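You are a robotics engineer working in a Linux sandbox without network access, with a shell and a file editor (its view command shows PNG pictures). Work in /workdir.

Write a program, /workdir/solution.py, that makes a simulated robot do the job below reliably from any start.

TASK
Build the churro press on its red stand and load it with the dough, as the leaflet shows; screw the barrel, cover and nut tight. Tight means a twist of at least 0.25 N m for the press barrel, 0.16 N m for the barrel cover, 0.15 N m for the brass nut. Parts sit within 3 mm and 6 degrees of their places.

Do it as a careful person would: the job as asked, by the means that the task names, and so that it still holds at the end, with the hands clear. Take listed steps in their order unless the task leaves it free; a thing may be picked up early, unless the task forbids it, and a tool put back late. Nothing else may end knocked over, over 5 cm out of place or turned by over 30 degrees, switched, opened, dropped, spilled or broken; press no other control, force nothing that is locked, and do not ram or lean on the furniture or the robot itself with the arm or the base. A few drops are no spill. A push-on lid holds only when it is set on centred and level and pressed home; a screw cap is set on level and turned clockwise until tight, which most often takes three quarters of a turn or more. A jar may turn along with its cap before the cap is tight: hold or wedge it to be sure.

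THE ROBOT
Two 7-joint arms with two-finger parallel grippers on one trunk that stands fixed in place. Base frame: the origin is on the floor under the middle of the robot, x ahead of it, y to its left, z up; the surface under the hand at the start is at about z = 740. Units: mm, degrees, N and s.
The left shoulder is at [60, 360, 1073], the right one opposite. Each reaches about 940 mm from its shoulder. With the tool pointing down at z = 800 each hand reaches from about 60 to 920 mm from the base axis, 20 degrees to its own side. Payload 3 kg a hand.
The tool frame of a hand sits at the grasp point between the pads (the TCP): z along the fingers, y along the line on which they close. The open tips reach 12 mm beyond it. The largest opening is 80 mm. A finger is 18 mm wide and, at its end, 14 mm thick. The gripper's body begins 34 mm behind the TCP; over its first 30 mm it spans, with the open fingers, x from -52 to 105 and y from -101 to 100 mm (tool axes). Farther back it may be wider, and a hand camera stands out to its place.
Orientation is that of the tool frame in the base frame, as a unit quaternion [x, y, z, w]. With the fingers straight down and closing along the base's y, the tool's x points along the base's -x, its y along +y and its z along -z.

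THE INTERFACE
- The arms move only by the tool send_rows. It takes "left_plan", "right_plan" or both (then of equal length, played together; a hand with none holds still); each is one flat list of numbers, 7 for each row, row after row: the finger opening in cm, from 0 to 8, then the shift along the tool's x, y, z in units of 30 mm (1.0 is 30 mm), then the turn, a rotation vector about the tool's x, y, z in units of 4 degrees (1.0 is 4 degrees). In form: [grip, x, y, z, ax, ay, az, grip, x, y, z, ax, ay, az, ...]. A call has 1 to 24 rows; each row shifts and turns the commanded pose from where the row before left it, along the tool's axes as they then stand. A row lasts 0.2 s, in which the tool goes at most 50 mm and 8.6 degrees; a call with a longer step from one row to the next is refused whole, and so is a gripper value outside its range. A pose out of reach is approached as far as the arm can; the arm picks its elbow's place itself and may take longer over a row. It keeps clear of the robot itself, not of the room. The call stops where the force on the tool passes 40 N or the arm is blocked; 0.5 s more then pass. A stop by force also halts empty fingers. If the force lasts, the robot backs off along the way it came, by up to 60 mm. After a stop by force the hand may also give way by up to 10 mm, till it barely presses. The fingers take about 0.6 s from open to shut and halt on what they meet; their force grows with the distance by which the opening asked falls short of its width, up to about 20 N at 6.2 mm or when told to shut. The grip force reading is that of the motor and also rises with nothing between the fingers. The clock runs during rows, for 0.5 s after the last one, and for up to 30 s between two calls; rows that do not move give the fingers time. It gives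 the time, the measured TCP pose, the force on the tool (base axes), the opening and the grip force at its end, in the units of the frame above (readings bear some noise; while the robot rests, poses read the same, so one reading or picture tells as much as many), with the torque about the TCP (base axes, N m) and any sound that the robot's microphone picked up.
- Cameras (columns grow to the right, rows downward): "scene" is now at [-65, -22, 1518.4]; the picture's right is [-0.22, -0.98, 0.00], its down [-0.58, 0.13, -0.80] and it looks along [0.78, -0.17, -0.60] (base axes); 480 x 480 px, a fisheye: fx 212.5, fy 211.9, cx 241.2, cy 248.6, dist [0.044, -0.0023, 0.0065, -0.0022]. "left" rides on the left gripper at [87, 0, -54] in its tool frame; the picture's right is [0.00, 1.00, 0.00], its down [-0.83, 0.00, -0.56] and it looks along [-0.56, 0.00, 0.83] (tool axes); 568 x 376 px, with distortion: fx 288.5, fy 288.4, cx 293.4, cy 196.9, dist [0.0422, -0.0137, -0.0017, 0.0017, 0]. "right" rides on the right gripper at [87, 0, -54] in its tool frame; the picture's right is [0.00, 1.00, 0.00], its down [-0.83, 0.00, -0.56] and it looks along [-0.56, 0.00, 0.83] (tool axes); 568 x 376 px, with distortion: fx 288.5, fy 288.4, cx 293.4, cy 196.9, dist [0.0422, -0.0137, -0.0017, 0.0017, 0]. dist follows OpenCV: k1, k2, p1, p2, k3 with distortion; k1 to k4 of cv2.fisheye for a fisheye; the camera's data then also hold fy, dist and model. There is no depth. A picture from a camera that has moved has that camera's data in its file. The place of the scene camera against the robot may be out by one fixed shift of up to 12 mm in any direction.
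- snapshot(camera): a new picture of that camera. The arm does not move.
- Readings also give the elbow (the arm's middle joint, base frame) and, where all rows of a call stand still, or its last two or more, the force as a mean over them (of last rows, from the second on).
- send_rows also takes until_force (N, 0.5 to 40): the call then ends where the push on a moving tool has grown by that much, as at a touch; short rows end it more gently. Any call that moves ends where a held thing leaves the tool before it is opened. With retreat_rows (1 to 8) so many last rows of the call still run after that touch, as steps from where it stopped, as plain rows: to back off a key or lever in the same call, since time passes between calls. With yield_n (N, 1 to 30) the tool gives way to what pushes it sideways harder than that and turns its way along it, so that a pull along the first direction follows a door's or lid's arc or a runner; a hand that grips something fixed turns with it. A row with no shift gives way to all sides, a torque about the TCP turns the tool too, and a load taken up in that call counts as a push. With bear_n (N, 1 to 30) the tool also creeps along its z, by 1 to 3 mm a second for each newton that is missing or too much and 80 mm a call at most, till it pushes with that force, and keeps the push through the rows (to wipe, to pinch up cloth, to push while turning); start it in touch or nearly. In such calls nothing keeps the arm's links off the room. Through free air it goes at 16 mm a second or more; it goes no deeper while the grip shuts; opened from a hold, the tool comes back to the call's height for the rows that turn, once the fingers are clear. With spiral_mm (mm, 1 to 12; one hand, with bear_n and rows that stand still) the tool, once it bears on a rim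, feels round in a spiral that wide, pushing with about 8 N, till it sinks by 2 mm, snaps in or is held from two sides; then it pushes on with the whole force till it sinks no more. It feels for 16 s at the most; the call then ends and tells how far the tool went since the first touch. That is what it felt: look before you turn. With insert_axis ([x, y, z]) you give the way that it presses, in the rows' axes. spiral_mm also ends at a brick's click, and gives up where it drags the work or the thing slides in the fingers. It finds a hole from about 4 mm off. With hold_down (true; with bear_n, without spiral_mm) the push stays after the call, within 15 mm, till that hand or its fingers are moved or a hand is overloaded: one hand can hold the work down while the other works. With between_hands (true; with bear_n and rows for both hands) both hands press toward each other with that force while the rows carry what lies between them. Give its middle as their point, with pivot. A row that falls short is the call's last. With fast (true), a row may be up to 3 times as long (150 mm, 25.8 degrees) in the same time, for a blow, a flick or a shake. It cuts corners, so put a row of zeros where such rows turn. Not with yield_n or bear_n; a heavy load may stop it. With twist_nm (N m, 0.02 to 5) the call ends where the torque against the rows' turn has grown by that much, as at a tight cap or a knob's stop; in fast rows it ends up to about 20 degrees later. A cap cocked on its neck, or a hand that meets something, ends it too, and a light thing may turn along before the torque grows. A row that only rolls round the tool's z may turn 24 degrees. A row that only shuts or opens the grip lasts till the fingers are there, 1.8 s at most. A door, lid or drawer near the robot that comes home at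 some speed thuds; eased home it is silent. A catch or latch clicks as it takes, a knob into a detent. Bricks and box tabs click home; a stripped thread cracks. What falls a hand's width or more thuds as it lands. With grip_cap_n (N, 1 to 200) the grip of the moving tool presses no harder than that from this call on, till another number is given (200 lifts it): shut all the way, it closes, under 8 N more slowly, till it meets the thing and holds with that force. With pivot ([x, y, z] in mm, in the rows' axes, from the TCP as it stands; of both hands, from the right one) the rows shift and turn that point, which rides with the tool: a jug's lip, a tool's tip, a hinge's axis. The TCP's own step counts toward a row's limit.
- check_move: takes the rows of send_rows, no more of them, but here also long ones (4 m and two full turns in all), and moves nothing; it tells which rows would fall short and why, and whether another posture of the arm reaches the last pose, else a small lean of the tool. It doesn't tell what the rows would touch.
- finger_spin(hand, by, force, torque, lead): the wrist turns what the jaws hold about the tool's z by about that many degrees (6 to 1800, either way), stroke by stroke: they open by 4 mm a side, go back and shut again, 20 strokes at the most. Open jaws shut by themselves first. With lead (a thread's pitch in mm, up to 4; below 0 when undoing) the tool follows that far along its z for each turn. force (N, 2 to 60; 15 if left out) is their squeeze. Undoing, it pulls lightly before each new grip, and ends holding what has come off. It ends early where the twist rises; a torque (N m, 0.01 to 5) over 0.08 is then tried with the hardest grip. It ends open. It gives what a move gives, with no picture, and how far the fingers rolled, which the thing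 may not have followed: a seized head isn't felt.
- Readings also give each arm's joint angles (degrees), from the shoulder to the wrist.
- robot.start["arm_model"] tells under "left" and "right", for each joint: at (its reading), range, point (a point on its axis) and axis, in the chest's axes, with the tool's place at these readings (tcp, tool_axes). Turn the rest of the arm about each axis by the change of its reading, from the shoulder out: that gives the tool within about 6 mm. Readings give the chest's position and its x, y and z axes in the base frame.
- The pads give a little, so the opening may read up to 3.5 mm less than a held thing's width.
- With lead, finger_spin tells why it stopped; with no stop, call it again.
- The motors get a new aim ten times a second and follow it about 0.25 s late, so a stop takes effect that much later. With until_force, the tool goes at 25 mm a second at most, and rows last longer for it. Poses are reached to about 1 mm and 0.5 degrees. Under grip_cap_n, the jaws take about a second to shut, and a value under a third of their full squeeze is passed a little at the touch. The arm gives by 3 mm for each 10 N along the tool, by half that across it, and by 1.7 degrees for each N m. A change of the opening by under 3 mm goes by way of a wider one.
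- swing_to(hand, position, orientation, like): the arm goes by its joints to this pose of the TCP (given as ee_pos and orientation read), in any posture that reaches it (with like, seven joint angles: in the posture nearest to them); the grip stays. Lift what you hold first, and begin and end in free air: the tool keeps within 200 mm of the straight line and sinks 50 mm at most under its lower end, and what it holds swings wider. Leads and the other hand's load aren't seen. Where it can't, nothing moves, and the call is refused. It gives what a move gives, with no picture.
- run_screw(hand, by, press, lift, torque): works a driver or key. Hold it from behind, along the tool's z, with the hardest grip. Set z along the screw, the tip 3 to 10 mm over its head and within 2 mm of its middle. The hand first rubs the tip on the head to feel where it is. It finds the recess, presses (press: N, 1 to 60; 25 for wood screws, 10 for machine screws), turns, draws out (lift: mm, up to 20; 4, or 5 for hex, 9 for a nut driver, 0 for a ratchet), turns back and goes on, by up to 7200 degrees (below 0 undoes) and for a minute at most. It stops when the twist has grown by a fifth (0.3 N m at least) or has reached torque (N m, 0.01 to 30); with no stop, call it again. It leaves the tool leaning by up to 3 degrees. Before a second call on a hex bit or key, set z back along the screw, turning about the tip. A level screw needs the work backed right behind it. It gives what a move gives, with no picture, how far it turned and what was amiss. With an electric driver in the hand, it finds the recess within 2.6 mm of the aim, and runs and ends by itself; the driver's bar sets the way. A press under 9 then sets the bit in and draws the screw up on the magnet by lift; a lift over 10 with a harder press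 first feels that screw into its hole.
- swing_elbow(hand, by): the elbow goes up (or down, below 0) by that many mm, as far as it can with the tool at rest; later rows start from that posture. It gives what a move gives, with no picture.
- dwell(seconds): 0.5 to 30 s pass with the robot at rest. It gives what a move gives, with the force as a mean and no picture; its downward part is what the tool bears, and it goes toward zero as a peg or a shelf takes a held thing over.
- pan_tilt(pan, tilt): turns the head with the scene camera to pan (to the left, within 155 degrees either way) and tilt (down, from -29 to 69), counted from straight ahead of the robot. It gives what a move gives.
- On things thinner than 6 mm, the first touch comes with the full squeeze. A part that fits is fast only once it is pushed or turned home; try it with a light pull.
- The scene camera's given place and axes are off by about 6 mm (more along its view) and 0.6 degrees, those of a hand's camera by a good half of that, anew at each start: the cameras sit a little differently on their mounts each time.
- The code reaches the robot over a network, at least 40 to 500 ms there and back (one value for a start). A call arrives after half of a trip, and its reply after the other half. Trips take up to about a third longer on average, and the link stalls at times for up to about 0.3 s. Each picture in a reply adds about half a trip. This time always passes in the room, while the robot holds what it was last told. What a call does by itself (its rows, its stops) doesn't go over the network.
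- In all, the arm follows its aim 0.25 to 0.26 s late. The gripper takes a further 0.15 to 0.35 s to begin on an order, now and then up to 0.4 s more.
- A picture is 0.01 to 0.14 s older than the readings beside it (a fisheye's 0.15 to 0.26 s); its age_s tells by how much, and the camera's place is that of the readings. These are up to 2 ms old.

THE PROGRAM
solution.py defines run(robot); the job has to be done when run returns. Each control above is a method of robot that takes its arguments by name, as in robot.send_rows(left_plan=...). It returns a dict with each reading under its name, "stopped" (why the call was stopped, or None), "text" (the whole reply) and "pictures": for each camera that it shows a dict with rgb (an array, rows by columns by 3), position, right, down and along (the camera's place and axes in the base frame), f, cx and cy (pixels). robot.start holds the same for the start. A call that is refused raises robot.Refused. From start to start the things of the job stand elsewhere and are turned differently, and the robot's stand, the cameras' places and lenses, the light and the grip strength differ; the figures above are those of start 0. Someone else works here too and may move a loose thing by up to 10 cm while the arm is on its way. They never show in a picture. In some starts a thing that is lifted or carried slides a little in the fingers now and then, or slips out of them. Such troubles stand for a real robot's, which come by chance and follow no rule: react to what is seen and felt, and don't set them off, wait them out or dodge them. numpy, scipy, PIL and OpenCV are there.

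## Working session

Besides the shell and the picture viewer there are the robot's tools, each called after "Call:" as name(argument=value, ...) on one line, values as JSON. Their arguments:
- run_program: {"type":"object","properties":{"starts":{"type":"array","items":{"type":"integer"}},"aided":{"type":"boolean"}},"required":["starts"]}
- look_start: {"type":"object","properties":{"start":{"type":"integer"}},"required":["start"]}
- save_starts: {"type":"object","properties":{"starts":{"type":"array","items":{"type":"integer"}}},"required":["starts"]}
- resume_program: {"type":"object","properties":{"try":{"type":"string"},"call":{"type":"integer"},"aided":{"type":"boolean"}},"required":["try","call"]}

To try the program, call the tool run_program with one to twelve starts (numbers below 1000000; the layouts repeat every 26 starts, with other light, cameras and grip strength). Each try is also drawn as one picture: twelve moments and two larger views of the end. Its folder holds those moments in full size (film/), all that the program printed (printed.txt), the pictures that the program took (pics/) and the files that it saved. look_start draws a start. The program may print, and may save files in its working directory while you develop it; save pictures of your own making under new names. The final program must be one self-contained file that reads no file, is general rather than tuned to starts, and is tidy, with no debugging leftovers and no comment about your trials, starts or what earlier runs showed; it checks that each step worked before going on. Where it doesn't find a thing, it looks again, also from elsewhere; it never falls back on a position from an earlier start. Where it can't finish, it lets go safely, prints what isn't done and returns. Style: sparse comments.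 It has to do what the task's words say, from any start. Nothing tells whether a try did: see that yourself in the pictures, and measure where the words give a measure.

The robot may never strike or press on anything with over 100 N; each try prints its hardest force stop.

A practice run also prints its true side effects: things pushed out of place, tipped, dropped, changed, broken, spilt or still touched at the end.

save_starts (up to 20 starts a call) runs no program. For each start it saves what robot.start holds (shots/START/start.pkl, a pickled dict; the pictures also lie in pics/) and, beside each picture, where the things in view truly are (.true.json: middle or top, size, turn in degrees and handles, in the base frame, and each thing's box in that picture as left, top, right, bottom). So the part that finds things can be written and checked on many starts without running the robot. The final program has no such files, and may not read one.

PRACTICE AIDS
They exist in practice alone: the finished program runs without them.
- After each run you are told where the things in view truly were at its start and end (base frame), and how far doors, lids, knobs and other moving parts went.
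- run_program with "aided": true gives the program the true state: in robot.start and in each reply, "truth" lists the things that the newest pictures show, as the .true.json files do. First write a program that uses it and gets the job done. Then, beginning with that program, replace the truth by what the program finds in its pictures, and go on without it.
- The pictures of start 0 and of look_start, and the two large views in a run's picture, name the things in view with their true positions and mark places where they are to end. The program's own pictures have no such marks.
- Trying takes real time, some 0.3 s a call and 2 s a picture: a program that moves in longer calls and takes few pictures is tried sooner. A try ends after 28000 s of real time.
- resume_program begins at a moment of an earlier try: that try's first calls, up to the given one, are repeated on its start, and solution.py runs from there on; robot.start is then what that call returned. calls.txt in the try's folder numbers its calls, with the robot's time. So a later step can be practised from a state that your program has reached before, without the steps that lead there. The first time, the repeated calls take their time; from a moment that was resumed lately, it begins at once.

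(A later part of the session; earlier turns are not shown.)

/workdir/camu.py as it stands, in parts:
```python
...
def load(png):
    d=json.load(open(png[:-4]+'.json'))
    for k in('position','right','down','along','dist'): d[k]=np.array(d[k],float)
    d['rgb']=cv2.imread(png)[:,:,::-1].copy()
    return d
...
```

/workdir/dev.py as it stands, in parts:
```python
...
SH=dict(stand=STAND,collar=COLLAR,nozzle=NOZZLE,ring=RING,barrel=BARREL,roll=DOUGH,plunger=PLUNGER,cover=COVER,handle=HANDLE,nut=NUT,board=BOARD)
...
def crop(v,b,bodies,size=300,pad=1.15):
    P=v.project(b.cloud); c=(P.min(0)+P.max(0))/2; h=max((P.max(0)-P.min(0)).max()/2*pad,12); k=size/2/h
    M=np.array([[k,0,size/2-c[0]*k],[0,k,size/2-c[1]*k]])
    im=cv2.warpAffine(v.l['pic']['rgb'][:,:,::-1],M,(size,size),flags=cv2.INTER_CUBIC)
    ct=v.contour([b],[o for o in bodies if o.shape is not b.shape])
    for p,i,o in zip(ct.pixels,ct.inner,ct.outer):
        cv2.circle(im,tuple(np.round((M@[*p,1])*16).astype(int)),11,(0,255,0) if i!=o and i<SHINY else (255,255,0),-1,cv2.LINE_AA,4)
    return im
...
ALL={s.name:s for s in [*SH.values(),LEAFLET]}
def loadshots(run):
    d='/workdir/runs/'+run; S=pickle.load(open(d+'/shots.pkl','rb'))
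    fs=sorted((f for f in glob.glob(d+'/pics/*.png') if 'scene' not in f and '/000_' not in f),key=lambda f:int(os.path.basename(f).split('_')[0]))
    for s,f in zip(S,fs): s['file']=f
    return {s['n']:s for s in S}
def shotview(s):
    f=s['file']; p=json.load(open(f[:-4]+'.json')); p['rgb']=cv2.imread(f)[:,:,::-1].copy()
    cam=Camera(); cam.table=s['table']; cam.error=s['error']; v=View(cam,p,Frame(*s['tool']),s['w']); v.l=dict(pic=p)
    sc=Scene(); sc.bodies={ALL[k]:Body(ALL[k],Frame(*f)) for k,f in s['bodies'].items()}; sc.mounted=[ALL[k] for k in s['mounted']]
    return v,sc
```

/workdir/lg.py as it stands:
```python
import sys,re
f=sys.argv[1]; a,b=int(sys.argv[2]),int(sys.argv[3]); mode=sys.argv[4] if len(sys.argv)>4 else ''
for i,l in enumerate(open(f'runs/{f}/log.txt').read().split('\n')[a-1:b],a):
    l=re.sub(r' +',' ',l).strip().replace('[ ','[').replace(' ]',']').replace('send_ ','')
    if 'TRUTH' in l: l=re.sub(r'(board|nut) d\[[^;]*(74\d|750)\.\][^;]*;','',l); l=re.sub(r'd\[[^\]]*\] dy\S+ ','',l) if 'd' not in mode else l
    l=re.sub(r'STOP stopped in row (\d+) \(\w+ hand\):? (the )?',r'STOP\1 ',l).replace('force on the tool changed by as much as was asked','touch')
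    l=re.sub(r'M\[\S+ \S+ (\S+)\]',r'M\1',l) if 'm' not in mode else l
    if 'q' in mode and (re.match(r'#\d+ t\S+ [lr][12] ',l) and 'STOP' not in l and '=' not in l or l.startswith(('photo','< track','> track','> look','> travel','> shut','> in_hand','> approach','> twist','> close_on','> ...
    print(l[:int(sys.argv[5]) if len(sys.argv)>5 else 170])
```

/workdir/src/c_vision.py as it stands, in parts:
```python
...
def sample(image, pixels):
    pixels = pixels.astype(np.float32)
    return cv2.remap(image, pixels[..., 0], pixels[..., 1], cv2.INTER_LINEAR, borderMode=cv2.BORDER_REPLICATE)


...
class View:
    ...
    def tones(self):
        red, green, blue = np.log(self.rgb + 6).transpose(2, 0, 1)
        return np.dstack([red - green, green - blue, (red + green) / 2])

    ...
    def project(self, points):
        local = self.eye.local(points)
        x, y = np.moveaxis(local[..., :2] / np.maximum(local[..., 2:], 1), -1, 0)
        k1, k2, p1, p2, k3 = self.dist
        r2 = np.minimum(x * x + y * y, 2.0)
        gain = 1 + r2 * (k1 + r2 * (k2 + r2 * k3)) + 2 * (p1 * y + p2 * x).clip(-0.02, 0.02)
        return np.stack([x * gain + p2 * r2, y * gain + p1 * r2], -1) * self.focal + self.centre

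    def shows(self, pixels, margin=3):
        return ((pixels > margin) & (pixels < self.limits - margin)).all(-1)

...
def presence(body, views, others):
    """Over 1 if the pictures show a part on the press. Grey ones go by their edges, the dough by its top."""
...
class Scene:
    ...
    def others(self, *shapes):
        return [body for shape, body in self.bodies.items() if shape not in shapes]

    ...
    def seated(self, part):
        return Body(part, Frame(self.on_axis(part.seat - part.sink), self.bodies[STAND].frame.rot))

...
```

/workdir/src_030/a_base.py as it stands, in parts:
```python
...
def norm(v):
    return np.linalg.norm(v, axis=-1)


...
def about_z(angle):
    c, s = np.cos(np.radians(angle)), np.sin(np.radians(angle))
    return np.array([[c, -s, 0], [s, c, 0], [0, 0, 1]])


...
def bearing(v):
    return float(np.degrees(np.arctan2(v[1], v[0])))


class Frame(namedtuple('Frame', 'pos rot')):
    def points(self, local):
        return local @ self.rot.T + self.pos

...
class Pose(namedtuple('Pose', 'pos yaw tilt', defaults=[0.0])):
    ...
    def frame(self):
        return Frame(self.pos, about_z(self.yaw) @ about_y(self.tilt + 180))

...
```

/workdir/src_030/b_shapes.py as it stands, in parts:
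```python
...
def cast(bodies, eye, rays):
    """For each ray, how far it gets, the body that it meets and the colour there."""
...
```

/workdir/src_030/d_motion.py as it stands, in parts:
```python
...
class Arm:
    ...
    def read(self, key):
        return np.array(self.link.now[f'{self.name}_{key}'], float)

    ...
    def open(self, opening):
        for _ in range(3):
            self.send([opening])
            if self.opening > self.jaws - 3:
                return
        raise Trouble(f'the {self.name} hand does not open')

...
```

View /workdir/view.png

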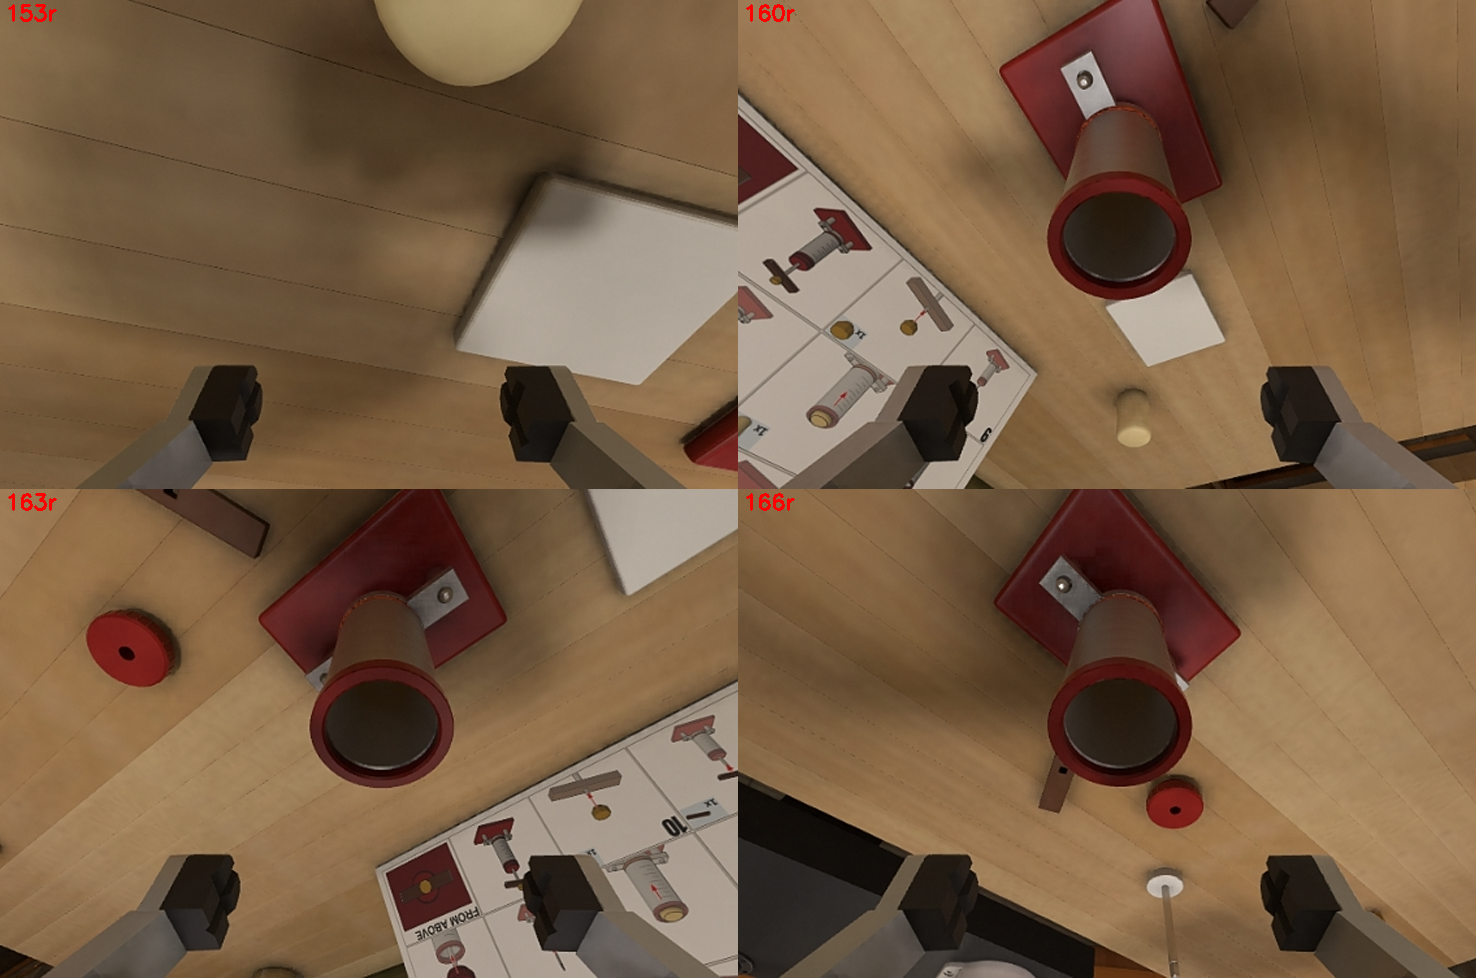

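```bash
cd /workdir && export OMP_NUM_THREADS=1 OPENBLAS_NUM_THREADS=1 && ls runs | tr '\n' ' ' && cat > t_dough.py <<'E'
from dev import *
import re
tiles={0:[],1:[]}
for run in sys.argv[1:]:
    try: S=loadshots(run); log=open(f'runs/{run}/log.txt').read()
    except Exception as e: continue
    out=[]
    for p,n in re.findall(r'> check \w+ ([a-z ]+?) *\n *photo #(\d+)',log):
        if p not in ('press barrel','dough') or int(n) not in S or 'file' not in S[int(n)]: continue
        s=S[int(n)]; v,sc=shotview(s)
        b=sc.seated(DOUGH); o=sc.others(DOUGH,PLUNGER)
        pts=b.frame.points(DOUGH.skin); px=v.project(pts); rays=pts-v.eye.pos
        depth,owner,colour=cast([b,*o,v.hand],v.eye.pos,rays)
        seen=v.shows(px)&(owner==0)&((1-depth)*norm(rays)<0.5)
        if seen.sum()<5: out.append('%s unseen'%p); continue
        red,warm,light=(v.tones()-v.camera.table).transpose(2,0,1); yellow=warm-1.3*red
        wood=light[(np.abs(red)<0.06)&(np.abs(yellow)<0.06)]
        light=light-(np.median(wood) if len(wood)>10000 else 0)
        g=lambda a: sample(np.float32(a),px[None,seen])[0]
        out.append('%s n%d P%.2f light%s yel%s red%s'%(p[-6:],seen.sum(),presence(b,[v],o),np.percentile(g(light),[10,50,90]),np.percentile(g(yellow),[10,50,90]),np.percentile(g(red),[50])))
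        tiles[p=='dough'].append(crop(v,sc.seated(BARREL),[],size=150))
    print(run,*out,sep=' | ')
rows=[]
for k in (0,1):
    T=tiles[k][:30]; T+=[T[0]*0]*(-len(T)%10); rows+=[np.hstack(T[i:i+10]) for i in range(0,len(T),10)]
cv2.imwrite('view.png',np.vstack(rows))
E
python t_dough.py $(ls runs | grep -E "^0(28|29|30|31)")
```

```text
002_start1 004_start0 005_start0 006_start0 007_start4 008_start14 009_start14 010_start14 011_start14 012_start10 012_start14 012_start24 013_start24 014_start24 015_start24 016_start24 017_start24 018_start24 019_start26 019_start27 019_start28 019_start29 019_start30 019_start31 019_start32 019_start33 019_start34 019_start35 019_start36 019_start37 020_start38 020_start41 020_start42 020_start44 020_start45 020_start46 020_start47 020_start48 020_start49 020_start51 021_start1 021_start2 021_start24 022_start24 023_start24 024_start12 024_start15 024_start2 024_start20 024_start24 024_start5 025_start5 026_start5 027_start5 028_start0 028_start13 028_start17 028_start3 028_start7 028_start9 029_start11 029_start16 029_start5 029_start6 030_start11 030_start16 030_start5 030_start6 031_start10 031_start14 031_start18 031_start19 031_start21 031_start22 031_start23 031_start25 031_start3 031_start4 031_start5 031_start8 032_start5 033_start5 034_start5 035_start5 036_start5 037_start14 038_start14 028_start0
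028_start13
028_start17
028_start3
028_start7
028_start9
029_start11
029_start16
029_start5
029_start6
030_start11 | barrel n55 P0.00 light[-1.17 -1.07 -1.01] yel[-0.38 -0.06 -0.02] red[-0.04]
030_start16 | barrel n55 P0.04 light[-1.24 -1.16 -1.08] yel[-0.33 -0.07  0.01] red[0.01] | dough n41 P1.57 light[-1.58 -1.38 -1.23] yel[-0.06  0.04  0.12] red[-0.]
030_start5 | barrel n56 P0.11 light[-1.29 -1.21 -1.14] yel[-0.26 -0.04  0.02] red[0.02]
030_start6 | barrel n51 P0.00 light[-1.21 -1.15 -1.09] yel[-0.62 -0.09 -0.06] red[-0.]
031_start10 | barrel n48 P0.13 light[-1.33 -1.25 -1.2 ] yel[-0.08 -0.04  0.02] red[0.02] | dough n70 P1.86 light[-1.6  -1.32 -1.01] yel[-0.    0.05  0.1 ] red[-0.06]
031_start14
031_start18 | barrel n58 P0.75 light[-1.26 -1.14 -1.  ] yel[-0.61 -0.01  0.09] red[0.04] | dough n73 P1.99 light[-1.79 -1.37 -1.08] yel[-0.25  0.05  0.11] red[0.]
031_start19 | barrel n52 P0.09 light[-1.33 -1.25 -1.16] yel[-0.36 -0.03  0.04] red[0.02] | dough n70 P2.77 light[-1.74 -1.5  -1.03] yel[-0.13  0.08  0.13] red[-0.03]
031_start21 | barrel n53 P0.00 light[-1.28 -1.21 -1.15] yel[-0.18 -0.09 -0.03] red[0.] | dough n70 P3.18 light[-1.3  -1.09 -0.99] yel[0.   0.1  0.14] red[-0.08]
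031_start22 | barrel n55 P0.31 light[-1.34 -1.22 -1.08] yel[-0.2  -0.05  0.05] red[0.03] | dough n72 P1.78 light[-1.85 -1.51 -1.21] yel[-0.41  0.06  0.11] red[0.02]
031_start23 | barrel n59 P0.00 light[-1.18 -1.12 -1.05] yel[-0.49 -0.08 -0.02] red[0.05] | dough n74 P2.93 light[-1.43 -1.2  -0.89] yel[0.01 0.08 0.12] red[-0.05]
031_start25 | barrel n52 P0.10 light[-1.25 -1.15 -1.08] yel[-0.08 -0.03  0.03] red[0.02]
031_start3 | barrel n53 P0.06 light[-1.23 -1.14 -1.06] yel[-0.58 -0.05  0.02] red[0.02] | dough n73 P0.88 light[-1.85 -1.56 -1.29] yel[-0.68  0.02  0.08] red[0.01]
031_start4 | barrel n58 P0.32 light[-1.39 -1.27 -1.18] yel[-0.3  -0.06  0.05] red[0.04] | dough n71 P1.75 light[-1.74 -1.32 -1.01] yel[-0.26  0.04  0.11] red[-0.02]
031_start5 | barrel n56 P0.18 light[-1.3  -1.23 -1.15] yel[-0.12 -0.03  0.03] red[0.02] | dough n72 P3.07 light[-1.44 -1.24 -1.06] yel[-0.05  0.09  0.13] red[-0.06]
031_start8
```

View /workdir/view.png

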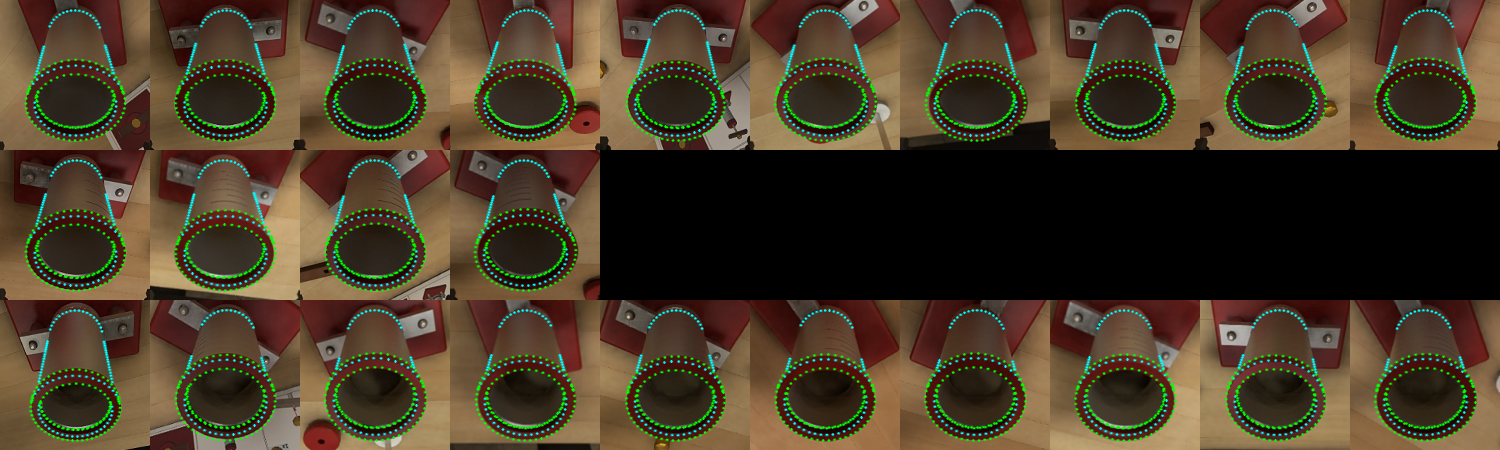

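```bash
cd /workdir && n=$(grep -n "step press barrel" runs/031_start14/log.txt | head -1 | cut -d: -f1); python lg.py 031_start14 $n $((n+80)) m 200; cat solution.py; for r in runs/031_*; do grep -A3 "> lower" $r/log.txt | grep -B1 -A2 -E "w(8|9)\.[0-9] " | grep until_force | cut -c1-150 | head -2; done
```

```text
> step press barrel
> make_room
> mount press barrel
> take press barrel
> approach press barrel
> travel right ([746.4 -7.3 878.] y-45.0 t0.0)
#97 t200.6 r6 ([746.6 -7.4 878.2] y-44.9 t0.2) F[0.1 0.2 1.3] M[0.02 -0.02 -0.02] w80.1
> look right press barrel
photo #98 right j [25. 55. 4. 62. -3. 63. 73.]
> track press barrel
< track True
TRUTH ring T[620. 21. 801.] y-88 t0;
< approach Move(0.1 right ([746.8 -7.8 829.] y-45.0 t0.0) o80 None)
> close_on Move(0.1 right ([746.8 -7.8 829.] y-45.0 t0.0) o80 None) <press barrel [746.8 -7.8 797.] y-6 l0.0>
#99 t202.3 r1 ([746.7 -7.3 877.8] y-44.9 t0.2) F[-0.9 -0.7 0.] M[-0.01 0.01 0.02] w80.1
#100 t205.3 r11 ([746.7 -7.7 829.1] y-44.9 t0.2) F[1.1 0.1 0.8] M[0.01 -0.01 0.02] w80.1 until_force=7
> shut right <press barrel [746.8 -7.8 797.] y-6 l0.0>
#101 t207.2 r1 ([747.2 -7.9 829.1] y-44.9 t0.2) F[0.4 0.2 0.4] M[0.02 -0.02 0.01] w57.4
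#102 t209.1 r6 ([747. -8.3 877.4] y-44.9 t0.2) F[0. -0.1 -1.9] M[0.01 0.00 0.01] w57.4
< take right
> insert right
> approach stand
> travel right ([620.3 20.4 931.1] y220.0 t0.2)
#103 t214.8 r24 ([678.3 6.8 933.] y99.0 t-0.0) F[-0.2 -1.1 -2.5] M[-0.04 -0.03 0.00] w57.5
#104 t219.1 r18 ([620.3 19.9 929.9] y219.9 t-0.0) F[-0.2 0.8 -2.8] M[0.00 0.02 0.00] w57.5
#105 t220.8 swing r ([620.6 20.8 931.] y220.0 t0.1) F[-0.1 -1. -2.8] M[0.06 -0.01 0.01] w57.5 j [7. 35. 32. 96. -22. 55. -173.]
#106 t222.4 swing r ([620.8 20.6 931.4] y219.9 t0.1) F[0.7 -0.2 -2.5] M[0.01 -0.04 0.03] w57.5 j [25. 31. 11. 96. -7. 53. -182.]
> look right stand
photo #107 right j [25. 31. 11. 96. -7. 53. -182.]
> track_press
< track_press True
TRUTH ring T[620. 21. 801.] y-88 t0; barrel T[622. 21. 888.] y167 t0;
> travel right ([620.3 20.1 941.1] y220.0 t0.2)
#108 t224.6 r2 ([621.4 20.3 942.] y219.9 t0.2) F[-0.7 -0.2 -1.3] M[-0.02 0.00 0.01] w57.5
#109 t225.7 swing r ([620.3 20.3 941.7] y219.9 t0.1) F[-0.1 0.3 -2.9] M[-0.02 0.03 -0.01] w57.5 j [28. 30. 7. 96. -5. 54. -183.]
> look right stand
photo #110 right j [28. 30. 7. 96. -5. 54. -183.]
> track_press
< track_press True
TRUTH ring T[620. 21. 801.] y-88 t0; barrel T[621. 21. 898.] y167 t0;
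< approach Move(0.3 right ([620.3 19.9 909.1] y220.0 t0.2) o75 -60)
> lower Move(0.3 right ([620.3 19.9 909.1] y220.0 t0.2) o75 -60)
#111 t227.7 r1 ([620.2 20.2 930.4] y220.0 t0.1) F[-0.2 -0.3 -2.] M[-0.01 -0.03 -0.02] w57.5
#112 t230.7 r15 ([619.7 19.8 910.6] y219.9 t-0.2) F[-2.4 -0.6 -1.3] M[0.16 0.35 0.01] w56.8 until_force=4 STOP11 touch; the commanded pose now
#113 t232.0 r5 ([619.6 19.4 910.5] y219.9 t-0.0) F[-2.4 -0.7 -2.1] M[0.10 0.33 -0.04] w56.8 until_force=4 STOP3 touch; the commanded pose now l
> wiggle
#114 t237.7 r24 ([619.6 20. 910.8] y220.1 t0.3) F[-3. 2.4 -1.6] M[0.43 0.38 0.00] w56.8
#115 t239.1 r5 ([620. 20.3 910.9] y220.1 t0.0) F[-1.7 0.8 -1.4] M[0.26 0.21 0.01] w56.8 until_force=4 STOP3 touch; the commanded pose now l
#116 t240.6 r5 ([620. 20.2 910.9] y220.1 t0.0) F[-2.5 0. -1.9] M[0.27 0.36 0.00] w56.8 until_force=4 STOP3 touch; the commanded pose now l
< lower True
#117 t241.6 r1 ([619.7 20.6 911.] y220.1 t0.2) F[-4.4 2.2 -2.] M[0.47 0.54 -0.02] w56.8
> stroke right press barrel -60
#118 t247.2 r24 ([620.3 19.8 909.3] y53.3 t0.6) F[-2.1 0.5 2.4] M[-0.03 0.45 0.02] w56.8 twist_nm=0.33
#119 t251.4 r17 ([618.7 19.2 909.1] y-60.0 t-0.4) F[-3.3 -0.9 -3.5] M[0.04 0.34 0.00] w56.8 twist_nm=0.33
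< stroke False
> tighten press barrel
> screw press barrel 1.8e+03
> grip_to_turn press barrel 30
> clear_press
> at_press [450. 520. 1100.]
< at_press False
> at_press [620. 20.2 909.3]
< at_press True
> let_go right 69.8 958
#120 t253.5 r1 ([619.9 20.9 910.] y-60.3 t-0.7) F[-0.8 2.9 -3.8] M[0.29 -0.02 -0.01] w69.9
#121 t255.3 r5 ([619.8 19.1 957.6] y-60.2 t-1.1) F[0. 0.9 -5.1] M[0.00 -0.01 0.00] w70.5
> travel left ([620.6 20.1 945.] y60.0 t-0.0)
#122 t259.1 r15 ([446.6 -518.3 1102.5] y-0.0 t-0.9) F[-0.2 -0.6 -4.8] M[0.06 0.03 -0.01] w70.3
#123 t260.5 swing r ([450.5 -520.2 1099.] y0.0 t-0.2) F[0.1 -0.4 -3.6] M[0.03 -0.03 -0.06] w70.3 j [32. -35. -47. 137. -26. 70. -0.]
#124 t262.1 swing r ([449.7 -520.1 1098.2] y0.0 t-0.1) F[0.1 0.1 -3.9] M[0.02 0.00 -0.01] w70.3 j [11. -27. -30. 138. -14. 66. -10.]
#125 t263.6 swing r ([449.8 -520.2 1098.2] y-0.0 t-0.2) F[-0.3 -1.3 -4.7] M[0.04 0.00 0.01] w70.3 j [-9. -24. -12. 139. -5. 65. -18.]
#126 t264.7 swing r ([449.9 -519.9 1098.3] y0.0 t-0.1) F[-0.6 0.4 -5.] M[0.02 0.02 0.01] w70.3 j [-15. -24. -7. 139. -3. 64. -20.]
#127 t268.8 l16 ([618.5 19.9 945.8] y59.8 t-0.1) F[-0.9 1. 0.8] M[-0.01 -0.01 0.03] w70.5
#128 t270.2 swing l ([620.6 20.3 945.4] y60.3 t0.1) F[0.6 0.5 -0.3] M[0.02 0.01 -0.01] w70.5 j [24. 26. 8. 101. -4. 53. 94.]
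> look left stand
photo #129 left j [24. 26. 8. 101. -4. 53. 94.]
> track_press
< track_press True
TRUTH collar T[451. -526. 989.] y-30 t1; ring T[451. -526. 991.] y-28 t1; barrel T[450. -526. 1055.] y-54 t1;
> close_on Move(0.3 left ([620.6 20.5 895.6] y60.0 t-0.0) o71 -220) <press barrel [620.6 20.5 861.] y90 l0.0>
#130 t271.7 l1 ([620.5 20.2 945.2] y60.3 t0.1) F[-0.3 0.8 -0.4] M[-0.03 -0.04 0.03] w70.5
import numpy as np
def show(robot, r, tag):
    s = robot.snapshot(camera='right')
    print(tag, r.get('right_ee_pos'), r.get('right_force'), r.get('right_wrist_torque'), r.get('right_opening'), [l[:60] for l in r['text'].split('\n') if 'heard' in l or 'stop' in l], [(t['name'].split()[-1], t['centre'], t['tilt']) for t in s.get('truth') or [] if t['name'].split()[-1] in ('barrel',)])
def run(robot):
    still = lambda g: [g, 0, 0, 0, 0, 0, 0] * 3
    show(robot, robot.send_rows(right_plan=[7, 0, 0, 0, 0, 0, 0] * 4), 'open70')
    for k in range(5):
        show(robot, robot.send_rows(right_plan=[7, 0, 0, 0.1, 0, 0, 0] + still(7)), 'down3')
    for k in range(3):
        show(robot, robot.send_rows(right_plan=[7, 0, 0, -0.2, 0, 0, 0] + still(7)), 'up6')
    #314 t596.0 send_ r21 ([744.5 -27.  995.5] y-20.0 t0.2) F[ 0.2 -1.2  0.3] M[0.05 -0.03 0.03] w9.3 until_force=4 STOP stopped in row 20 (right hand
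    #315 t597.6 send_ r4 ([744.5 -27.1 995.5] y-20.0 t-0.2) F[ 0.5 -0.6  0.7] M[-0.01 -0.01 0.01] w9.3 until_force=4 STOP stopped in row 4 (right hand
    #250 t535.2 send_ l21 ([453.5  -3.3 996. ] y0.1 t-0.1) F[-0.6  0.6 -0.4] M[-0.01 -0.02 0.01] w9.3 until_force=4 STOP stopped in row 20 (left hand)
    #251 t536.7 send_ l4 ([453.6  -3.3 996. ] y0.1 t-0.1) F[ 0.5  0.2 -0.5] M[0.00 0.00 -0.01] w9.3 until_force=4 STOP stopped in row 3 (left hand): t
    #171 t392.4 send_ l21 ([487.4 125.  995.7] y-179.8 t-0.1) F[-0.2 -0.4 -0.1] M[-0.02 0.02 -0.03] w9.2 until_force=4 STOP stopped in row 19 (left ha
    #172 t394.1 send_ l4 ([486.5 125.3 995.4] y-179.8 t0.1) F[ 0.6 -0.5  0.4] M[-0.01 0.02 0.00] w9.2 until_force=4 STOP stopped in row 4 (left hand):
    #179 t361.0 send_ r21 ([718.2  31.6 996.1] y0.1 t-0.1) F[1.  0.6 0.1] M[0.00 -0.05 0.01] w9.3 until_force=4 STOP stopped in row 21 (right hand): t
    #180 t362.3 send_ r4 ([718.4  32.2 996.4] y0.1 t-0.1) F[0.6 0.6 0.9] M[0.02 -0.01 -0.01] w9.3 until_force=4 STOP stopped in row 4 (right hand): th
    #200 t420.9 send_ r21 ([ 484.6 -113.9  996.4] y-0.0 t-0.1) F[ 1.  -0.1  0.6] M[0.00 0.00 0.00] w9.5 until_force=4 STOP stopped in row 20 (right ha
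    #201 t422.2 send_ r4 ([ 484.6 -113.8  996.4] y-0.0 t-0.1) F[ 0.5 -1.   0.6] M[0.02 -0.02 -0.01] w9.5 until_force=4 STOP stopped in row 4 (right ha
    #154 t346.6 send_ l21 ([743.9 149.2 996.7] y-160.0 t0.3) F[0.5 0.  0. ] M[0.05 0.04 0.01] w8.7 until_force=4 STOP stopped in row 20 (left hand): t
    #155 t348.2 send_ l4 ([742.8 149.1 996.9] y-160.0 t0.3) F[0.7 0.1 0.5] M[0.04 0.03 -0.02] w8.7 until_force=4 STOP stopped in row 4 (left hand): th
    #179 t377.6 send_ r21 ([661.4 -92.6 991.8] y0.1 t-0.5) F[-0.6 -0.5 -0.9] M[-0.01 -0.03 0.02] w8.9 until_force=4 
    #169 t370.9 send_ r21 ([ 532.7 -123.7  996.3] y0.1 t0.2) F[-0.4  0.5 -0.1] M[-0.02 -0.02 0.02] w9.2 until_force=4 STOP stopped in row 20 (right ha
    #170 t372.2 send_ r4 ([ 532.7 -123.6  996.3] y0.1 t0.1) F[0.6 0.4 0.4] M[-0.03 -0.03 0.03] w9.2 until_force=4 STOP stopped in row 3 (right hand): 
    #224 t491.7 send_ l21 ([674.9 -65.9 996.9] y-40.2 t0.1) F[-0.2 -0.6 -0.4] M[-0.02 0.01 0.00] w9.0 until_force=4 STOP stopped in row 21 (left hand)
    #167 t337.2 send_ r21 ([752.7  10.  997.6] y-0.1 t-11.9) F[ 0.7 -0.2 -0.6] M[-0.01 -0.01 0.00] w9.1 until_force=4 STOP stopped in row 20 (right ha
    #168 t338.5 send_ r4 ([752.4  10.2 997.6] y-0.1 t-11.9) F[-0.9  0.7  0.5] M[0.03 -0.01 -0.03] w9.1 until_force=4 STOP stopped in row 4 (right hand
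```

```bash
cd /workdir && cat > solution.py <<'E'
import numpy as np
def show(robot, r, tag):
    s = robot.snapshot(camera='right')
    print(tag, r.get('right_ee_pos'), r.get('right_force'), r.get('right_wrist_torque'), r.get('right_opening'), [l[:60] for l in r['text'].split('\n') if 'heard' in l or 'stop' in l], [(t['name'].split()[-1], t['centre'], t['tilt']) for t in s.get('truth') or [] if t['name'].split()[-1] in ('barrel','stand')])
def run(robot):
    still = lambda g: [g, 0, 0, 0, 0, 0, 0] * 3
    show(robot, robot.send_rows(right_plan=[7, 0, 0, 0, 0, 0, 0] * 4), 'open70')
    for k in range(4):
        show(robot, robot.send_rows(right_plan=[7, 0.1, 0, 0, 0, 0, 0] + still(7)), 'x+3')
    for k in range(4):
        show(robot, robot.send_rows(right_plan=[7, -0.2, 0, 0, 0, 0, 0] + still(7)), 'x-6')
    show(robot, robot.send_rows(right_plan=[7, 0.4, 0, 0, 0, 0, 0] + still(7)), 'x+12')
    for k in range(3):
        show(robot, robot.send_rows(right_plan=[7, 0, 0, 0, 0, 1, 0] + still(7)), 'ry+4')
    for k in range(3):
        show(robot, robot.send_rows(right_plan=[7, 0, 0, 0, 0, -2, 0] + still(7)), 'ry-8')
    show(robot, robot.send_rows(right_plan=[7, 0, 0, 0, 0, 1.5, 0] * 2 + still(7)), 'ry+12')
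    for k in range(2):
        show(robot, robot.send_rows(right_plan=[7, 0, 0, -0.2, 0, 0, 0] + still(7)), 'up6')
E
```

```text
(no output)
```

Call:
resume_program(try="031_start14", call=119, aided=true)

```text
start 14: the program ran to its end; ended at 284 s after 38 calls; force stops 0; side effects: press barrel is still touched; picture: runs/039_start14/film.png
truly, at the start (base frame, mm): press stand middle [620.0, 20.0, 772.0], turned -90.0 degrees; nozzle collar middle [544.0, 229.0, 753.0], turned -93.0 degrees; star nozzle middle [764.0, 372.0, 747.0], turned 91.0 degrees; sealing ring middle [363.0, 115.0, 743.0], turned -48.0 degrees; dough roll middle [497.0, 46.0, 769.0], turned 77.0 degrees; press plunger middle [671.0, -127.0, 808.0], turned 138.0 degrees; wooden handle middle [449.0, -142.0, 747.0], turned 136.0 degrees; press barrel middle [746.0, -8.0, 797.0], turned -96.0 degrees; barrel cover middle [625.0, -354.0, 752.0], turned 61.0 degrees; brass nut middle [643.0, -202.0, 750.0], turned -23.0 degrees; dough board middle [660.0, 320.0, 746.0], turned -90.0 degrees
truly, at the end (base frame, mm): press stand middle [622.0, 18.0, 772.0], turned -92.0 degrees; nozzle collar middle [621.0, 17.0, 812.0], turned -92.0 degrees; sealing ring middle [621.0, 16.0, 814.0], turned -91.0 degrees; dough roll middle [497.0, 46.0, 769.0], turned 77.0 degrees; press plunger middle [671.0, -127.0, 808.0], turned 138.0 degrees; wooden handle middle [449.0, -142.0, 747.0], turned 136.0 degrees; press barrel middle [617.0, 18.0, 879.0], turned -114.0 degrees; barrel cover middle [625.0, -354.0, 752.0], turned 61.0 degrees; churro press leaflet middle [930.0, -56.0, 873.0], turned -97.0 degrees; dough board middle [660.0, 320.0, 746.0], turned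 -90.0 degrees
', [615.0, 19.0, 867.0], 3)]
x+3 [617.8, 24.1, 909.0] [3.6, -1.2, -4.7] [-0.06, -0.25, 0.01] 70.0 [] [('stand', [620.0, 20.0, 772.0], 0), ('barrel', [615.0, 21.0, 866.0], 4)]
x+3 [617.2, 25.5, 909.4] [2.6, -2.7, -5.2] [-0.12, -0.32, 0.01] 70.0 [] [('stand', [620.0, 20.0, 772.0], 0), ('barrel', [615.0, 22.0, 867.0], 4)]
x+3 [616.7, 25.9, 909.3] [3.1, -6.3, -3.6] [-0.15, -0.32, 0.04] 70.0 [] [('stand', [620.0, 20.0, 772.0], 0), ('barrel', [614.0, 22.0, 867.0], 4)]
x-6 [617.9, 24.9, 909.1] [2.6, 0.4, -3.5] [-0.02, -0.23, 0.06] 69.8 [] [('stand', [620.0, 20.0, 772.0], 0), ('barrel', [615.0, 22.0, 867.0], 4)]
x-6 [619.3, 21.2, 908.6] [0.3, 4.5, -4.3] [0.23, -0.06, 0.03] 69.7 [] [('stand', [620.0, 20.0, 772.0], 0), ('barrel', [616.0, 19.0, 866.0], 3)]
x-6 [621.3, 19.4, 909.5] [-1.4, 10.7, -4.2] [0.53, 0.15, 0.03] 69.5 [] [('stand', [620.0, 20.0, 772.0], 0), ('barrel', [617.0, 18.0, 867.0], 2)]
x-6 [623.8, 15.3, 910.4] [-2.0, 12.2, -4.1] [0.75, 0.21, -0.04] 69.3 [] [('stand', [622.0, 18.0, 772.0], 0), ('barrel', [620.0, 14.0, 868.0], 3)]
x+12 [620.4, 19.7, 909.8] [0.9, 0.6, -4.2] [0.12, -0.15, 0.05] 70.0 [] [('stand', [622.0, 18.0, 772.0], 0), ('barrel', [617.0, 17.0, 867.0], 3)]
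ry+4 [621.6, 17.6, 909.8] [4.1, -2.7, -6.4] [-0.26, -0.44, 0.01] 69.6 [] [('stand', [622.0, 18.0, 772.0], 0), ('barrel', [618.0, 16.0, 867.0], 3)]
ry+4 [621.1, 19.8, 909.5] [1.0, 0.8, -4.2] [0.04, -0.18, 0.04] 70.0 [] [('stand', [622.0, 18.0, 772.0], 0), ('barrel', [618.0, 17.0, 868.0], 3)]
ry+4 [621.3, 19.6, 909.5] [2.3, 0.0, -6.0] [0.05, -0.18, 0.0] 70.0 [] [('stand', [622.0, 18.0, 772.0], 0), ('barrel', [618.0, 16.0, 869.0], 3)]
ry-8 [620.9, 19.6, 909.3] [1.2, -0.6, -4.7] [0.07, -0.13, 0.04] 70.1 [] [('stand', [622.0, 18.0, 772.0], 0), ('barrel', [618.0, 17.0, 868.0], 3)]
ry-8 [620.9, 20.2, 909.4] [1.1, 1.0, -4.2] [0.09, -0.11, 0.01] 70.0 [] [('stand', [622.0, 18.0, 772.0], 0), ('barrel', [618.0, 17.0, 867.0], 3)]
ry-8 [621.0, 19.6, 908.9] [0.6, 2.0, -5.1] [0.08, -0.13, -0.01] 70.0 [] [('stand', [622.0, 18.0, 772.0], 0), ('barrel', [618.0, 18.0, 868.0], 3)]
ry+12 [621.0, 20.1, 909.4] [1.6, 1.0, -4.7] [0.05, -0.17, 0.01] 70.0 [] [('stand', [622.0, 18.0, 772.0], 0), ('barrel', [618.0, 17.0, 867.0], 3)]
up6 [620.0, 20.2, 915.4] [0.7, 0.0, -2.6] [0.04, -0.12, -0.01] 70.1 [] [('stand', [622.0, 18.0, 772.0], 0), ('barrel', [617.0, 17.0, 873.0], 3)]
up6 [620.2, 20.3, 921.2] [1.5, 1.0, -4.7] [0.08, -0.16, 0.03] 70.0 [] [('stand', [622.0, 18.0, 772.0], 0), ('barrel', [617.0, 18.0, 879.0], 3)]
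```

```bash
cd /workdir && export OMP_NUM_THREADS=1 && cat > t_sl2.py <<'E'
from dev import *
for run in sorted(os.listdir('runs')):
    if not os.path.exists(f'runs/{run}/shots.pkl'): continue
    try: S=pickle.load(open(f'runs/{run}/shots.pkl','rb'))
    except Exception: continue
    out=[]
    for s in S:
        if not s.get('held'): continue
        part=ALL[s['held']]; tool=Frame(*s['tool'])
        t=[t for t in s['truth'] if SH.get(t['name'].split()[-1]) is part]
        if not t: continue
        t=t[0]; tilt=np.degrees(np.arccos(-tool.rot[2,2]))
        nominal=part.tips+12*np.cos(np.radians(tilt))+9.5*np.sin(np.radians(tilt))-part.height/2
        d=np.array(t['centre'])-(tool.pos-UP*nominal)
        if norm(d)>2.5 or t['tilt']>2: out.append('%s#%d d%s t%.0f w%.1f'%(part.name.split()[-1],s['n'],(d@about_z(bearing(tool.rot[:,1])-90)).round(0),t['tilt'],s['w']))
    if out: print(run,*out,sep=' | ')
E
python t_sl2.py
cat > solution.py <<'E'
import numpy as np
def show(robot, r, tag):
    s = robot.snapshot(camera='right')
    print(tag, r.get('right_ee_pos'), r.get('right_force'), r.get('right_wrist_torque'), r.get('right_opening'), [l[:60] for l in r['text'].split('\n') if 'heard' in l or 'stop' in l], [(t['name'].split()[-1], t['centre'], t['tilt']) for t in s.get('truth') or [] if t['name'].split()[-1] in ('barrel',)])
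def run(robot):
    still = lambda g: [g, 0, 0, 0, 0, 0, 0] * 3
    show(robot, robot.send_rows(right_plan=[0, 0, 0, 0.1, 0, 0, 0] * 9 + still(0)), 'down27')
    show(robot, robot.send_rows(right_plan=[7, 0, 0, 0, 0, 0, 0] * 6), 'open70')
    for k in range(2):
        show(robot, robot.send_rows(right_plan=[7, 0, 0, -0.2, 0, 0, 0] + still(7)), 'up6')
E
```

```text
021_start1 | handle#70 d[33. -0.  0.] t0 w23.5 | nozzle#341 d[-1.  0.  3.] t9 w35.6 | plunger#659 d[-0. -0. -4.] t0 w6.7 | plunger#684 d[ 1. -0. -5.] t0 w6.7 | plunger#705 d[ 2. -0. -4.] t0 w6.7 | plunger#734 d[-0.  0. -5.] t1 w6.7 | cover#814 d[ 4. -0. -1.] t10 w59.1
021_start2 | handle#864 d[-1. -0. -3.] t1 w23.5
021_start24 | barrel#215 d[ 2. -0.  0.] t3 w58.0 | barrel#238 d[2. 0. 1.] t2 w57.8
024_start12 | barrel#142 d[ -1.  -0. -12.] t0 w57.7 | barrel#150 d[ -0.  -1. -11.] t0 w57.7 | barrel#158 d[ -2.  -0. -11.] t2 w57.7 | dough#255 d[ 1.  0. 13.] t180 w42.4 | dough#306 d[-0.  0. -0.] t180 w42.2
024_start15 | dough#121 d[-0. -0.  3.] t15 w41.5
024_start2 | nut#272 d[-2. -0.  2.] t1 w25.0
024_start20 | barrel#172 d[-3. -1.  0.] t0 w58.3
029_start11 | nozzle#131 d[-0. -0. -1.] t16 w36.6
029_start5 | nozzle#129 d[-1.  0.  1.] t14 w36.8
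030_start11 | nozzle#144 d[ 1. -0. -1.] t5 w35.1 | ring#189 d[ 6. -0.  4.] t1 w58.1 | dough#273 d[ 1.  1. 14.] t1 w41.8 | plunger#344 d[  1.   0. -21.] t0 w4.4 | plunger#347 d[  1.   0. -21.] t0 w4.4
030_start16 | ring#217 d[-3. -0.  4.] t2 w57.5 | dough#299 d[17.  0. 28.] t90 w41.7 | dough#318 d[ 1. -0. 14.] t180 w42.0 | dough#334 d[-1.  0.  0.] t180 w42.3 | dough#362 d[ 3. -0.  3.] t173 w41.8 | plunger#448 d[ -1.   0. -23.] t0 w4.9 | plunger#451 d[ -0.  -0. -22.] t0 w4.9 | nut#637 d[-2. -2.  4.] t86 w27.8 | nut#645 d[-2. -1.  5.] t86 w27.8 | nut#700 d[nan nan nan] t46 w24.1 | nut#758 d[-2.  2.  4.] t86 w26.7 | nut#766 d[-2.  1.  4.] t86 w26.7 | nut#775 d[-2.  1.  3.] t87 w26.1 | nut#791 d[-4. -1.  3.] t86 w27.3 | nut#800 d[-3. -1.  3.] t86 w27.3
030_start5 | nozzle#114 d[-2.  0.  3.] t3 w35.1 | ring#154 d[5. 0. 5.] t2 w57.4
030_start6 | ring#135 d[-5.  0.  5.] t1 w58.1 | plunger#282 d[ -1.  -0. -22.] t1 w4.9 | plunger#284 d[ -0.  -0. -22.] t1 w4.9 | nut#524 d[-7.  0.  4.] t1 w24.7
031_start10 | nozzle#124 d[ 4. -0. -2.] t0 w35.0
031_start14 | barrel#107 d[ -1.   0. -11.] t0 w57.5 | barrel#110 d[ -1.  -0. -12.] t0 w57.5 | barrel#179 d[-32.  -1.  18.] t70 w56.6 | barrel#194 d[-34.  -0.  29.] t85 w56.6 | barrel#208 d[-32.  -0.  21.] t72 w56.9 | barrel#214 d[-31.  -0.  20.] t72 w56.9 | barrel#223 d[-32.   0.  21.] t73 w56.9 | barrel#230 d[-31.   0.  22.] t74 w56.9 | barrel#237 d[-32.   0.  20.] t74 w56.9 | barrel#243 d[-32.  -1.  22.] t74 w56.9
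031_start18 | dough#197 d[-17.   0.  28.] t90 w41.7 | dough#213 d[ 1.  0. 14.] t0 w42.0
031_start22 | dough#149 d[16.  0. 30.] t90 w42.3 | dough#168 d[ 1. -1. 13.] t1 w42.6
031_start8 | collar#100 d[-1. -0. -7.] t8 w47.1 | collar#111 d[-0. -0. -7.] t18 w46.3 | collar#160 d[-5.  0. -2.] t3 w47.1 | collar#171 d[-3. -0. -3.] t22 w46.4/workdir/t_sl2.py:12: RuntimeWarning: invalid value encountered in arccos
  t=t[0]; tilt=np.degrees(np.arccos(-tool.rot[2,2]))
```

Call:
resume_program(try="031_start14", call=110, aided=true)

```text
start 14: the program ran to its end; ended at 233 s after 8 calls; force stops 0; side effects: press barrel is still touched; picture: runs/040_start14/film.png
truly, at the start (base frame, mm): press stand middle [620.0, 20.0, 772.0], turned -90.0 degrees; nozzle collar middle [544.0, 229.0, 753.0], turned -93.0 degrees; star nozzle middle [764.0, 372.0, 747.0], turned 91.0 degrees; sealing ring middle [363.0, 115.0, 743.0], turned -48.0 degrees; dough roll middle [497.0, 46.0, 769.0], turned 77.0 degrees; press plunger middle [671.0, -127.0, 808.0], turned 138.0 degrees; wooden handle middle [449.0, -142.0, 747.0], turned 136.0 degrees; press barrel middle [746.0, -8.0, 797.0], turned -96.0 degrees; barrel cover middle [625.0, -354.0, 752.0], turned 61.0 degrees; brass nut middle [643.0, -202.0, 750.0], turned -23.0 degrees; dough board middle [660.0, 320.0, 746.0], turned -90.0 degrees
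truly, at the end (base frame, mm): press stand middle [620.0, 20.0, 772.0], turned -90.0 degrees; nozzle collar middle [620.0, 20.0, 799.0], turned -90.0 degrees; star nozzle middle [621.0, 20.0, 815.0], turned 86.0 degrees; sealing ring middle [620.0, 20.0, 801.0], turned -89.0 degrees; dough roll middle [497.0, 46.0, 769.0], turned 77.0 degrees; press plunger middle [671.0, -127.0, 808.0], turned 138.0 degrees; wooden handle middle [449.0, -142.0, 747.0], turned 136.0 degrees; press barrel middle [627.0, 14.0, 881.0], turned 167.0 degrees; barrel cover middle [625.0, -354.0, 752.0], turned 61.0 degrees; brass nut middle [643.0, -202.0, 750.0], turned -23.0 degrees; churro press leaflet middle [930.0, -56.0, 873.0], turned -97.0 degrees; dough board middle [660.0, 320.0, 746.0], turned -90.0 degrees
down27 [620.4, 20.1, 914.5] [0.0, 0.5, -2.8] [0.01, -0.03, 0.01] 57.4 [] [('barrel', [621.0, 21.0, 871.0], 0)]
open70 [620.4, 20.4, 913.7] [-1.1, 0.5, -2.9] [0.07, 0.09, 0.02] 70.3 [] [('barrel', [625.0, 16.0, 870.0], 1)]
up6 [620.2, 19.8, 919.1] [0.7, 0.4, -2.1] [0.05, 0.08, 0.01] 70.3 [] [('barrel', [626.0, 15.0, 875.0], 1)]
up6 [620.2, 19.6, 925.9] [0.4, -0.8, 0.1] [0.01, 0.04, -0.02] 70.4 [] [('barrel', [627.0, 14.0, 881.0], 4)]
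```

```bash
cd /workdir && ls runs/031_start14 && sed -n '98,108p' runs/031_start14/calls.txt | cut -c1-300; n=$(grep -n "step press barrel" runs/024_start12/log.txt | head -1 | cut -d: -f1); python lg.py 024_start12 $n $((n+110)) q 150 | grep -E "^#|^!" | head -50; cat t_slide.py | head -30
```

```text
calls.txt
film
film.png
log.txt
pics
printed.txt
shots.pkl
solution.py
98 200.8 s snapshot
99 202.3 s send_rows
100 205.3 s send_rows
101 207.2 s send_rows
102 209.1 s send_rows
103 214.8 s send_rows
104 219.1 s send_rows
105 220.8 s swing_to
106 222.4 s swing_to
107 222.6 s snapshot
108 224.6 s send_rows
#133 t246.8 l10 ([615.9 318.8 879.1] y44.9 t-0.2) F[-0.4 0.2 -0.1] M-0.01 w80.3
#134 t247.8 swing l ([616. 318.5 877.6] y44.9 t-0.4) F[-0.8 -0.7 0.5] M-0.02 w80.3 j [4. 18. 1. 126. -1. 36. 50.]
#137 t252.1 l11 ([616.1 320.7 828.9] y44.9 t-0.2) F[1. -0.7 0.2] M0.03 w80.3 until_force=7
#139 t255.7 l6 ([617.3 318.4 877.8] y44.9 t-0.0) F[-0.1 -0.3 -1.5] M0.02 w57.7
#140 t259.3 l14 ([608.5 24. 930.6] y59.7 t0.2) F[0.3 1. -1.7] M0.04 w57.7
#141 t260.2 swing l ([609.9 24.8 930.7] y59.7 t0.1) F[-0.3 -0.3 -2.3] M0.02 w57.7 j [24. 26. 8. 105. -4. 50. 94.]
#144 t263.5 l15 ([609.6 24.5 910.3] y59.8 t-0.0) F[0.6 -0.5 -2.6] M-0.02 w57.7 until_force=4 STOP6 touch; the commanded pose now li
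#145 t264.6 l11 ([609.7 24.6 910.3] y59.8 t0.1) F[0.7 -0.4 -2.5] M0.01 w57.7 until_force=4 STOP3 touch; the commanded pose now li
#146 t281.9 l4 ([609.1 24. 910.2] y59.9 t-0.0) F[0.1 -1.4 3.7] M-0.01 w57.7 bear_n=6 spiral_mm=3.5 the left tool went since the first touch: [-1.3, -0
#147 t283.4 l4 ([608.8 25.5 929.] y59.3 t-0.4) F[0. 0.3 -2.1] M0.01 w57.7
#149 t285.2 swing l ([609.6 24.5 931.2] y60.0 t0.1) F[0.3 0.2 -2.3] M-0.02 w57.7 j [25. 25. 7. 105. -4. 50. 94.]
#152 t288.3 l15 ([609.6 24.4 910.3] y60.0 t0.1) F[0.5 -0.7 -3.1] M-0.02 w57.7 until_force=4 STOP5 touch; the commanded pose now li
#153 t289.4 l11 ([609.6 24.5 910.3] y60.0 t0.1) F[-0.1 0.2 -2.5] M0.01 w57.7 until_force=4 STOP3 touch; the commanded pose now li
#154 t306.7 l4 ([609.3 25.5 910.1] y59.1 t0.0) F[-1.2 -10.9 4.4] M0.03 w57.7 bear_n=6 spiral_mm=3.5 the left tool went since the first touch: [-0.6, 0
#155 t308.2 l4 ([611.5 30.7 927.5] y59.6 t-0.2) F[0.5 -0.6 -2.1] M0.01 w57.7
! insert the press barrel does not go into its place
! mount the press barrel does not go into its place
! step the press barrel does not go into its place
#156 t311.3 l12 ([369.8 25.1 861.7] y0.3 t-0.0) F[0. -0.6 -1.8] M0.00 w57.7
#157 t312.3 swing l ([370.5 20.2 864.1] y-0.1 t0.0) F[0.1 0.1 -2.9] M-0.02 w57.7 j [32. 8. 14. 145. -4. 27. 51.]
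#160 t315.9 l14 ([371.3 21.5 841.] y-0.1 t0.0) F[0. 0.1 -1.7] M-0.03 w57.7 until_force=4 STOP8 touch; the commanded pose now li
#161 t317.0 l8 ([371.1 21.1 841.1] y-0.1 t0.0) F[-0.3 0.1 -3.] M0.01 w57.7 until_force=4 STOP2 touch; the commanded pose now li
#162 t319.1 l6 ([370.1 20.7 895.7] y-0.1 t0.0) F[0.3 -0.5 -0.1] M0.02 w70.9
#163 t324.3 l17 ([369.8 19.6 878.3] y-104.9 t0.0) F[-0.3 -1.1 1.6] M0.01 w79.7
#164 t325.3 swing l ([370.2 21.4 878.2] y-104.9 t0.0) F[-0.7 0. 0.7] M0.03 w79.7 j [28. 6. 19. 145. -4. 29. -55.]
#166 t327.2 l3 ([367.1 3.6 876.5] y-105.0 t0.0) F[-0.3 0.7 0.5] M-0.01 w79.7
#167 t328.1 swing l ([368.5 4.5 878.] y-104.9 t-0.1) F[-0.1 -0.6 -0.5] M0.03 w79.7 j [29. 7. 20. 143. -5. 30. -52.]
#170 t332.4 l11 ([368.8 3.5 827.9] y-104.9 t0.0) F[-0.4 0.2 0.1] M-0.01 w79.7 until_force=7
#172 t336.4 l6 ([368.3 5.1 878.] y-104.9 t0.0) F[-0.1 0.8 -2.2] M0.02 w57.0
#173 t342.1 l24 ([608.3 24.2 953.2] y60.0 t0.3) F[1. 0.5 -2.9] M-0.03 w57.0
#175 t344.7 swing l ([609.4 24.5 930.5] y59.9 t0.2) F[-0.2 -0.4 -2.3] M-0.02 w56.7 j [24. 26. 8. 105. -4. 50. 94.]
from dev import *
for run in sys.argv[1:]:
    S=loadshots(run)
    for n,s in S.items():
        if not s['held']: continue
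        sh=ALL[s['held']]; t=[t for t in s['truth'] if SH.get(t['name'].split()[-1]) is sh]
        v,sc=shotview(s); b=sc.bodies[sh]; o=sc.others(sh)
        true=(np.array(t[0]['centre'])-b.middle)[2] if t else np.nan
        sc_=[]
        for dz in range(0,25,2):
            m=b.moved(Frame(-UP*dz,np.eye(3)))
            sc_.append((likeness(m,[v],o),crispness(m,v,o)))
        sc_=np.array(sc_); tot=sc_.sum(1)
        print(run[4:],n,sh.name.split()[-1],'true %.1f'%true,'best',-2*tot.argmax(),' '.join('%.2f'%x for x in tot))
```

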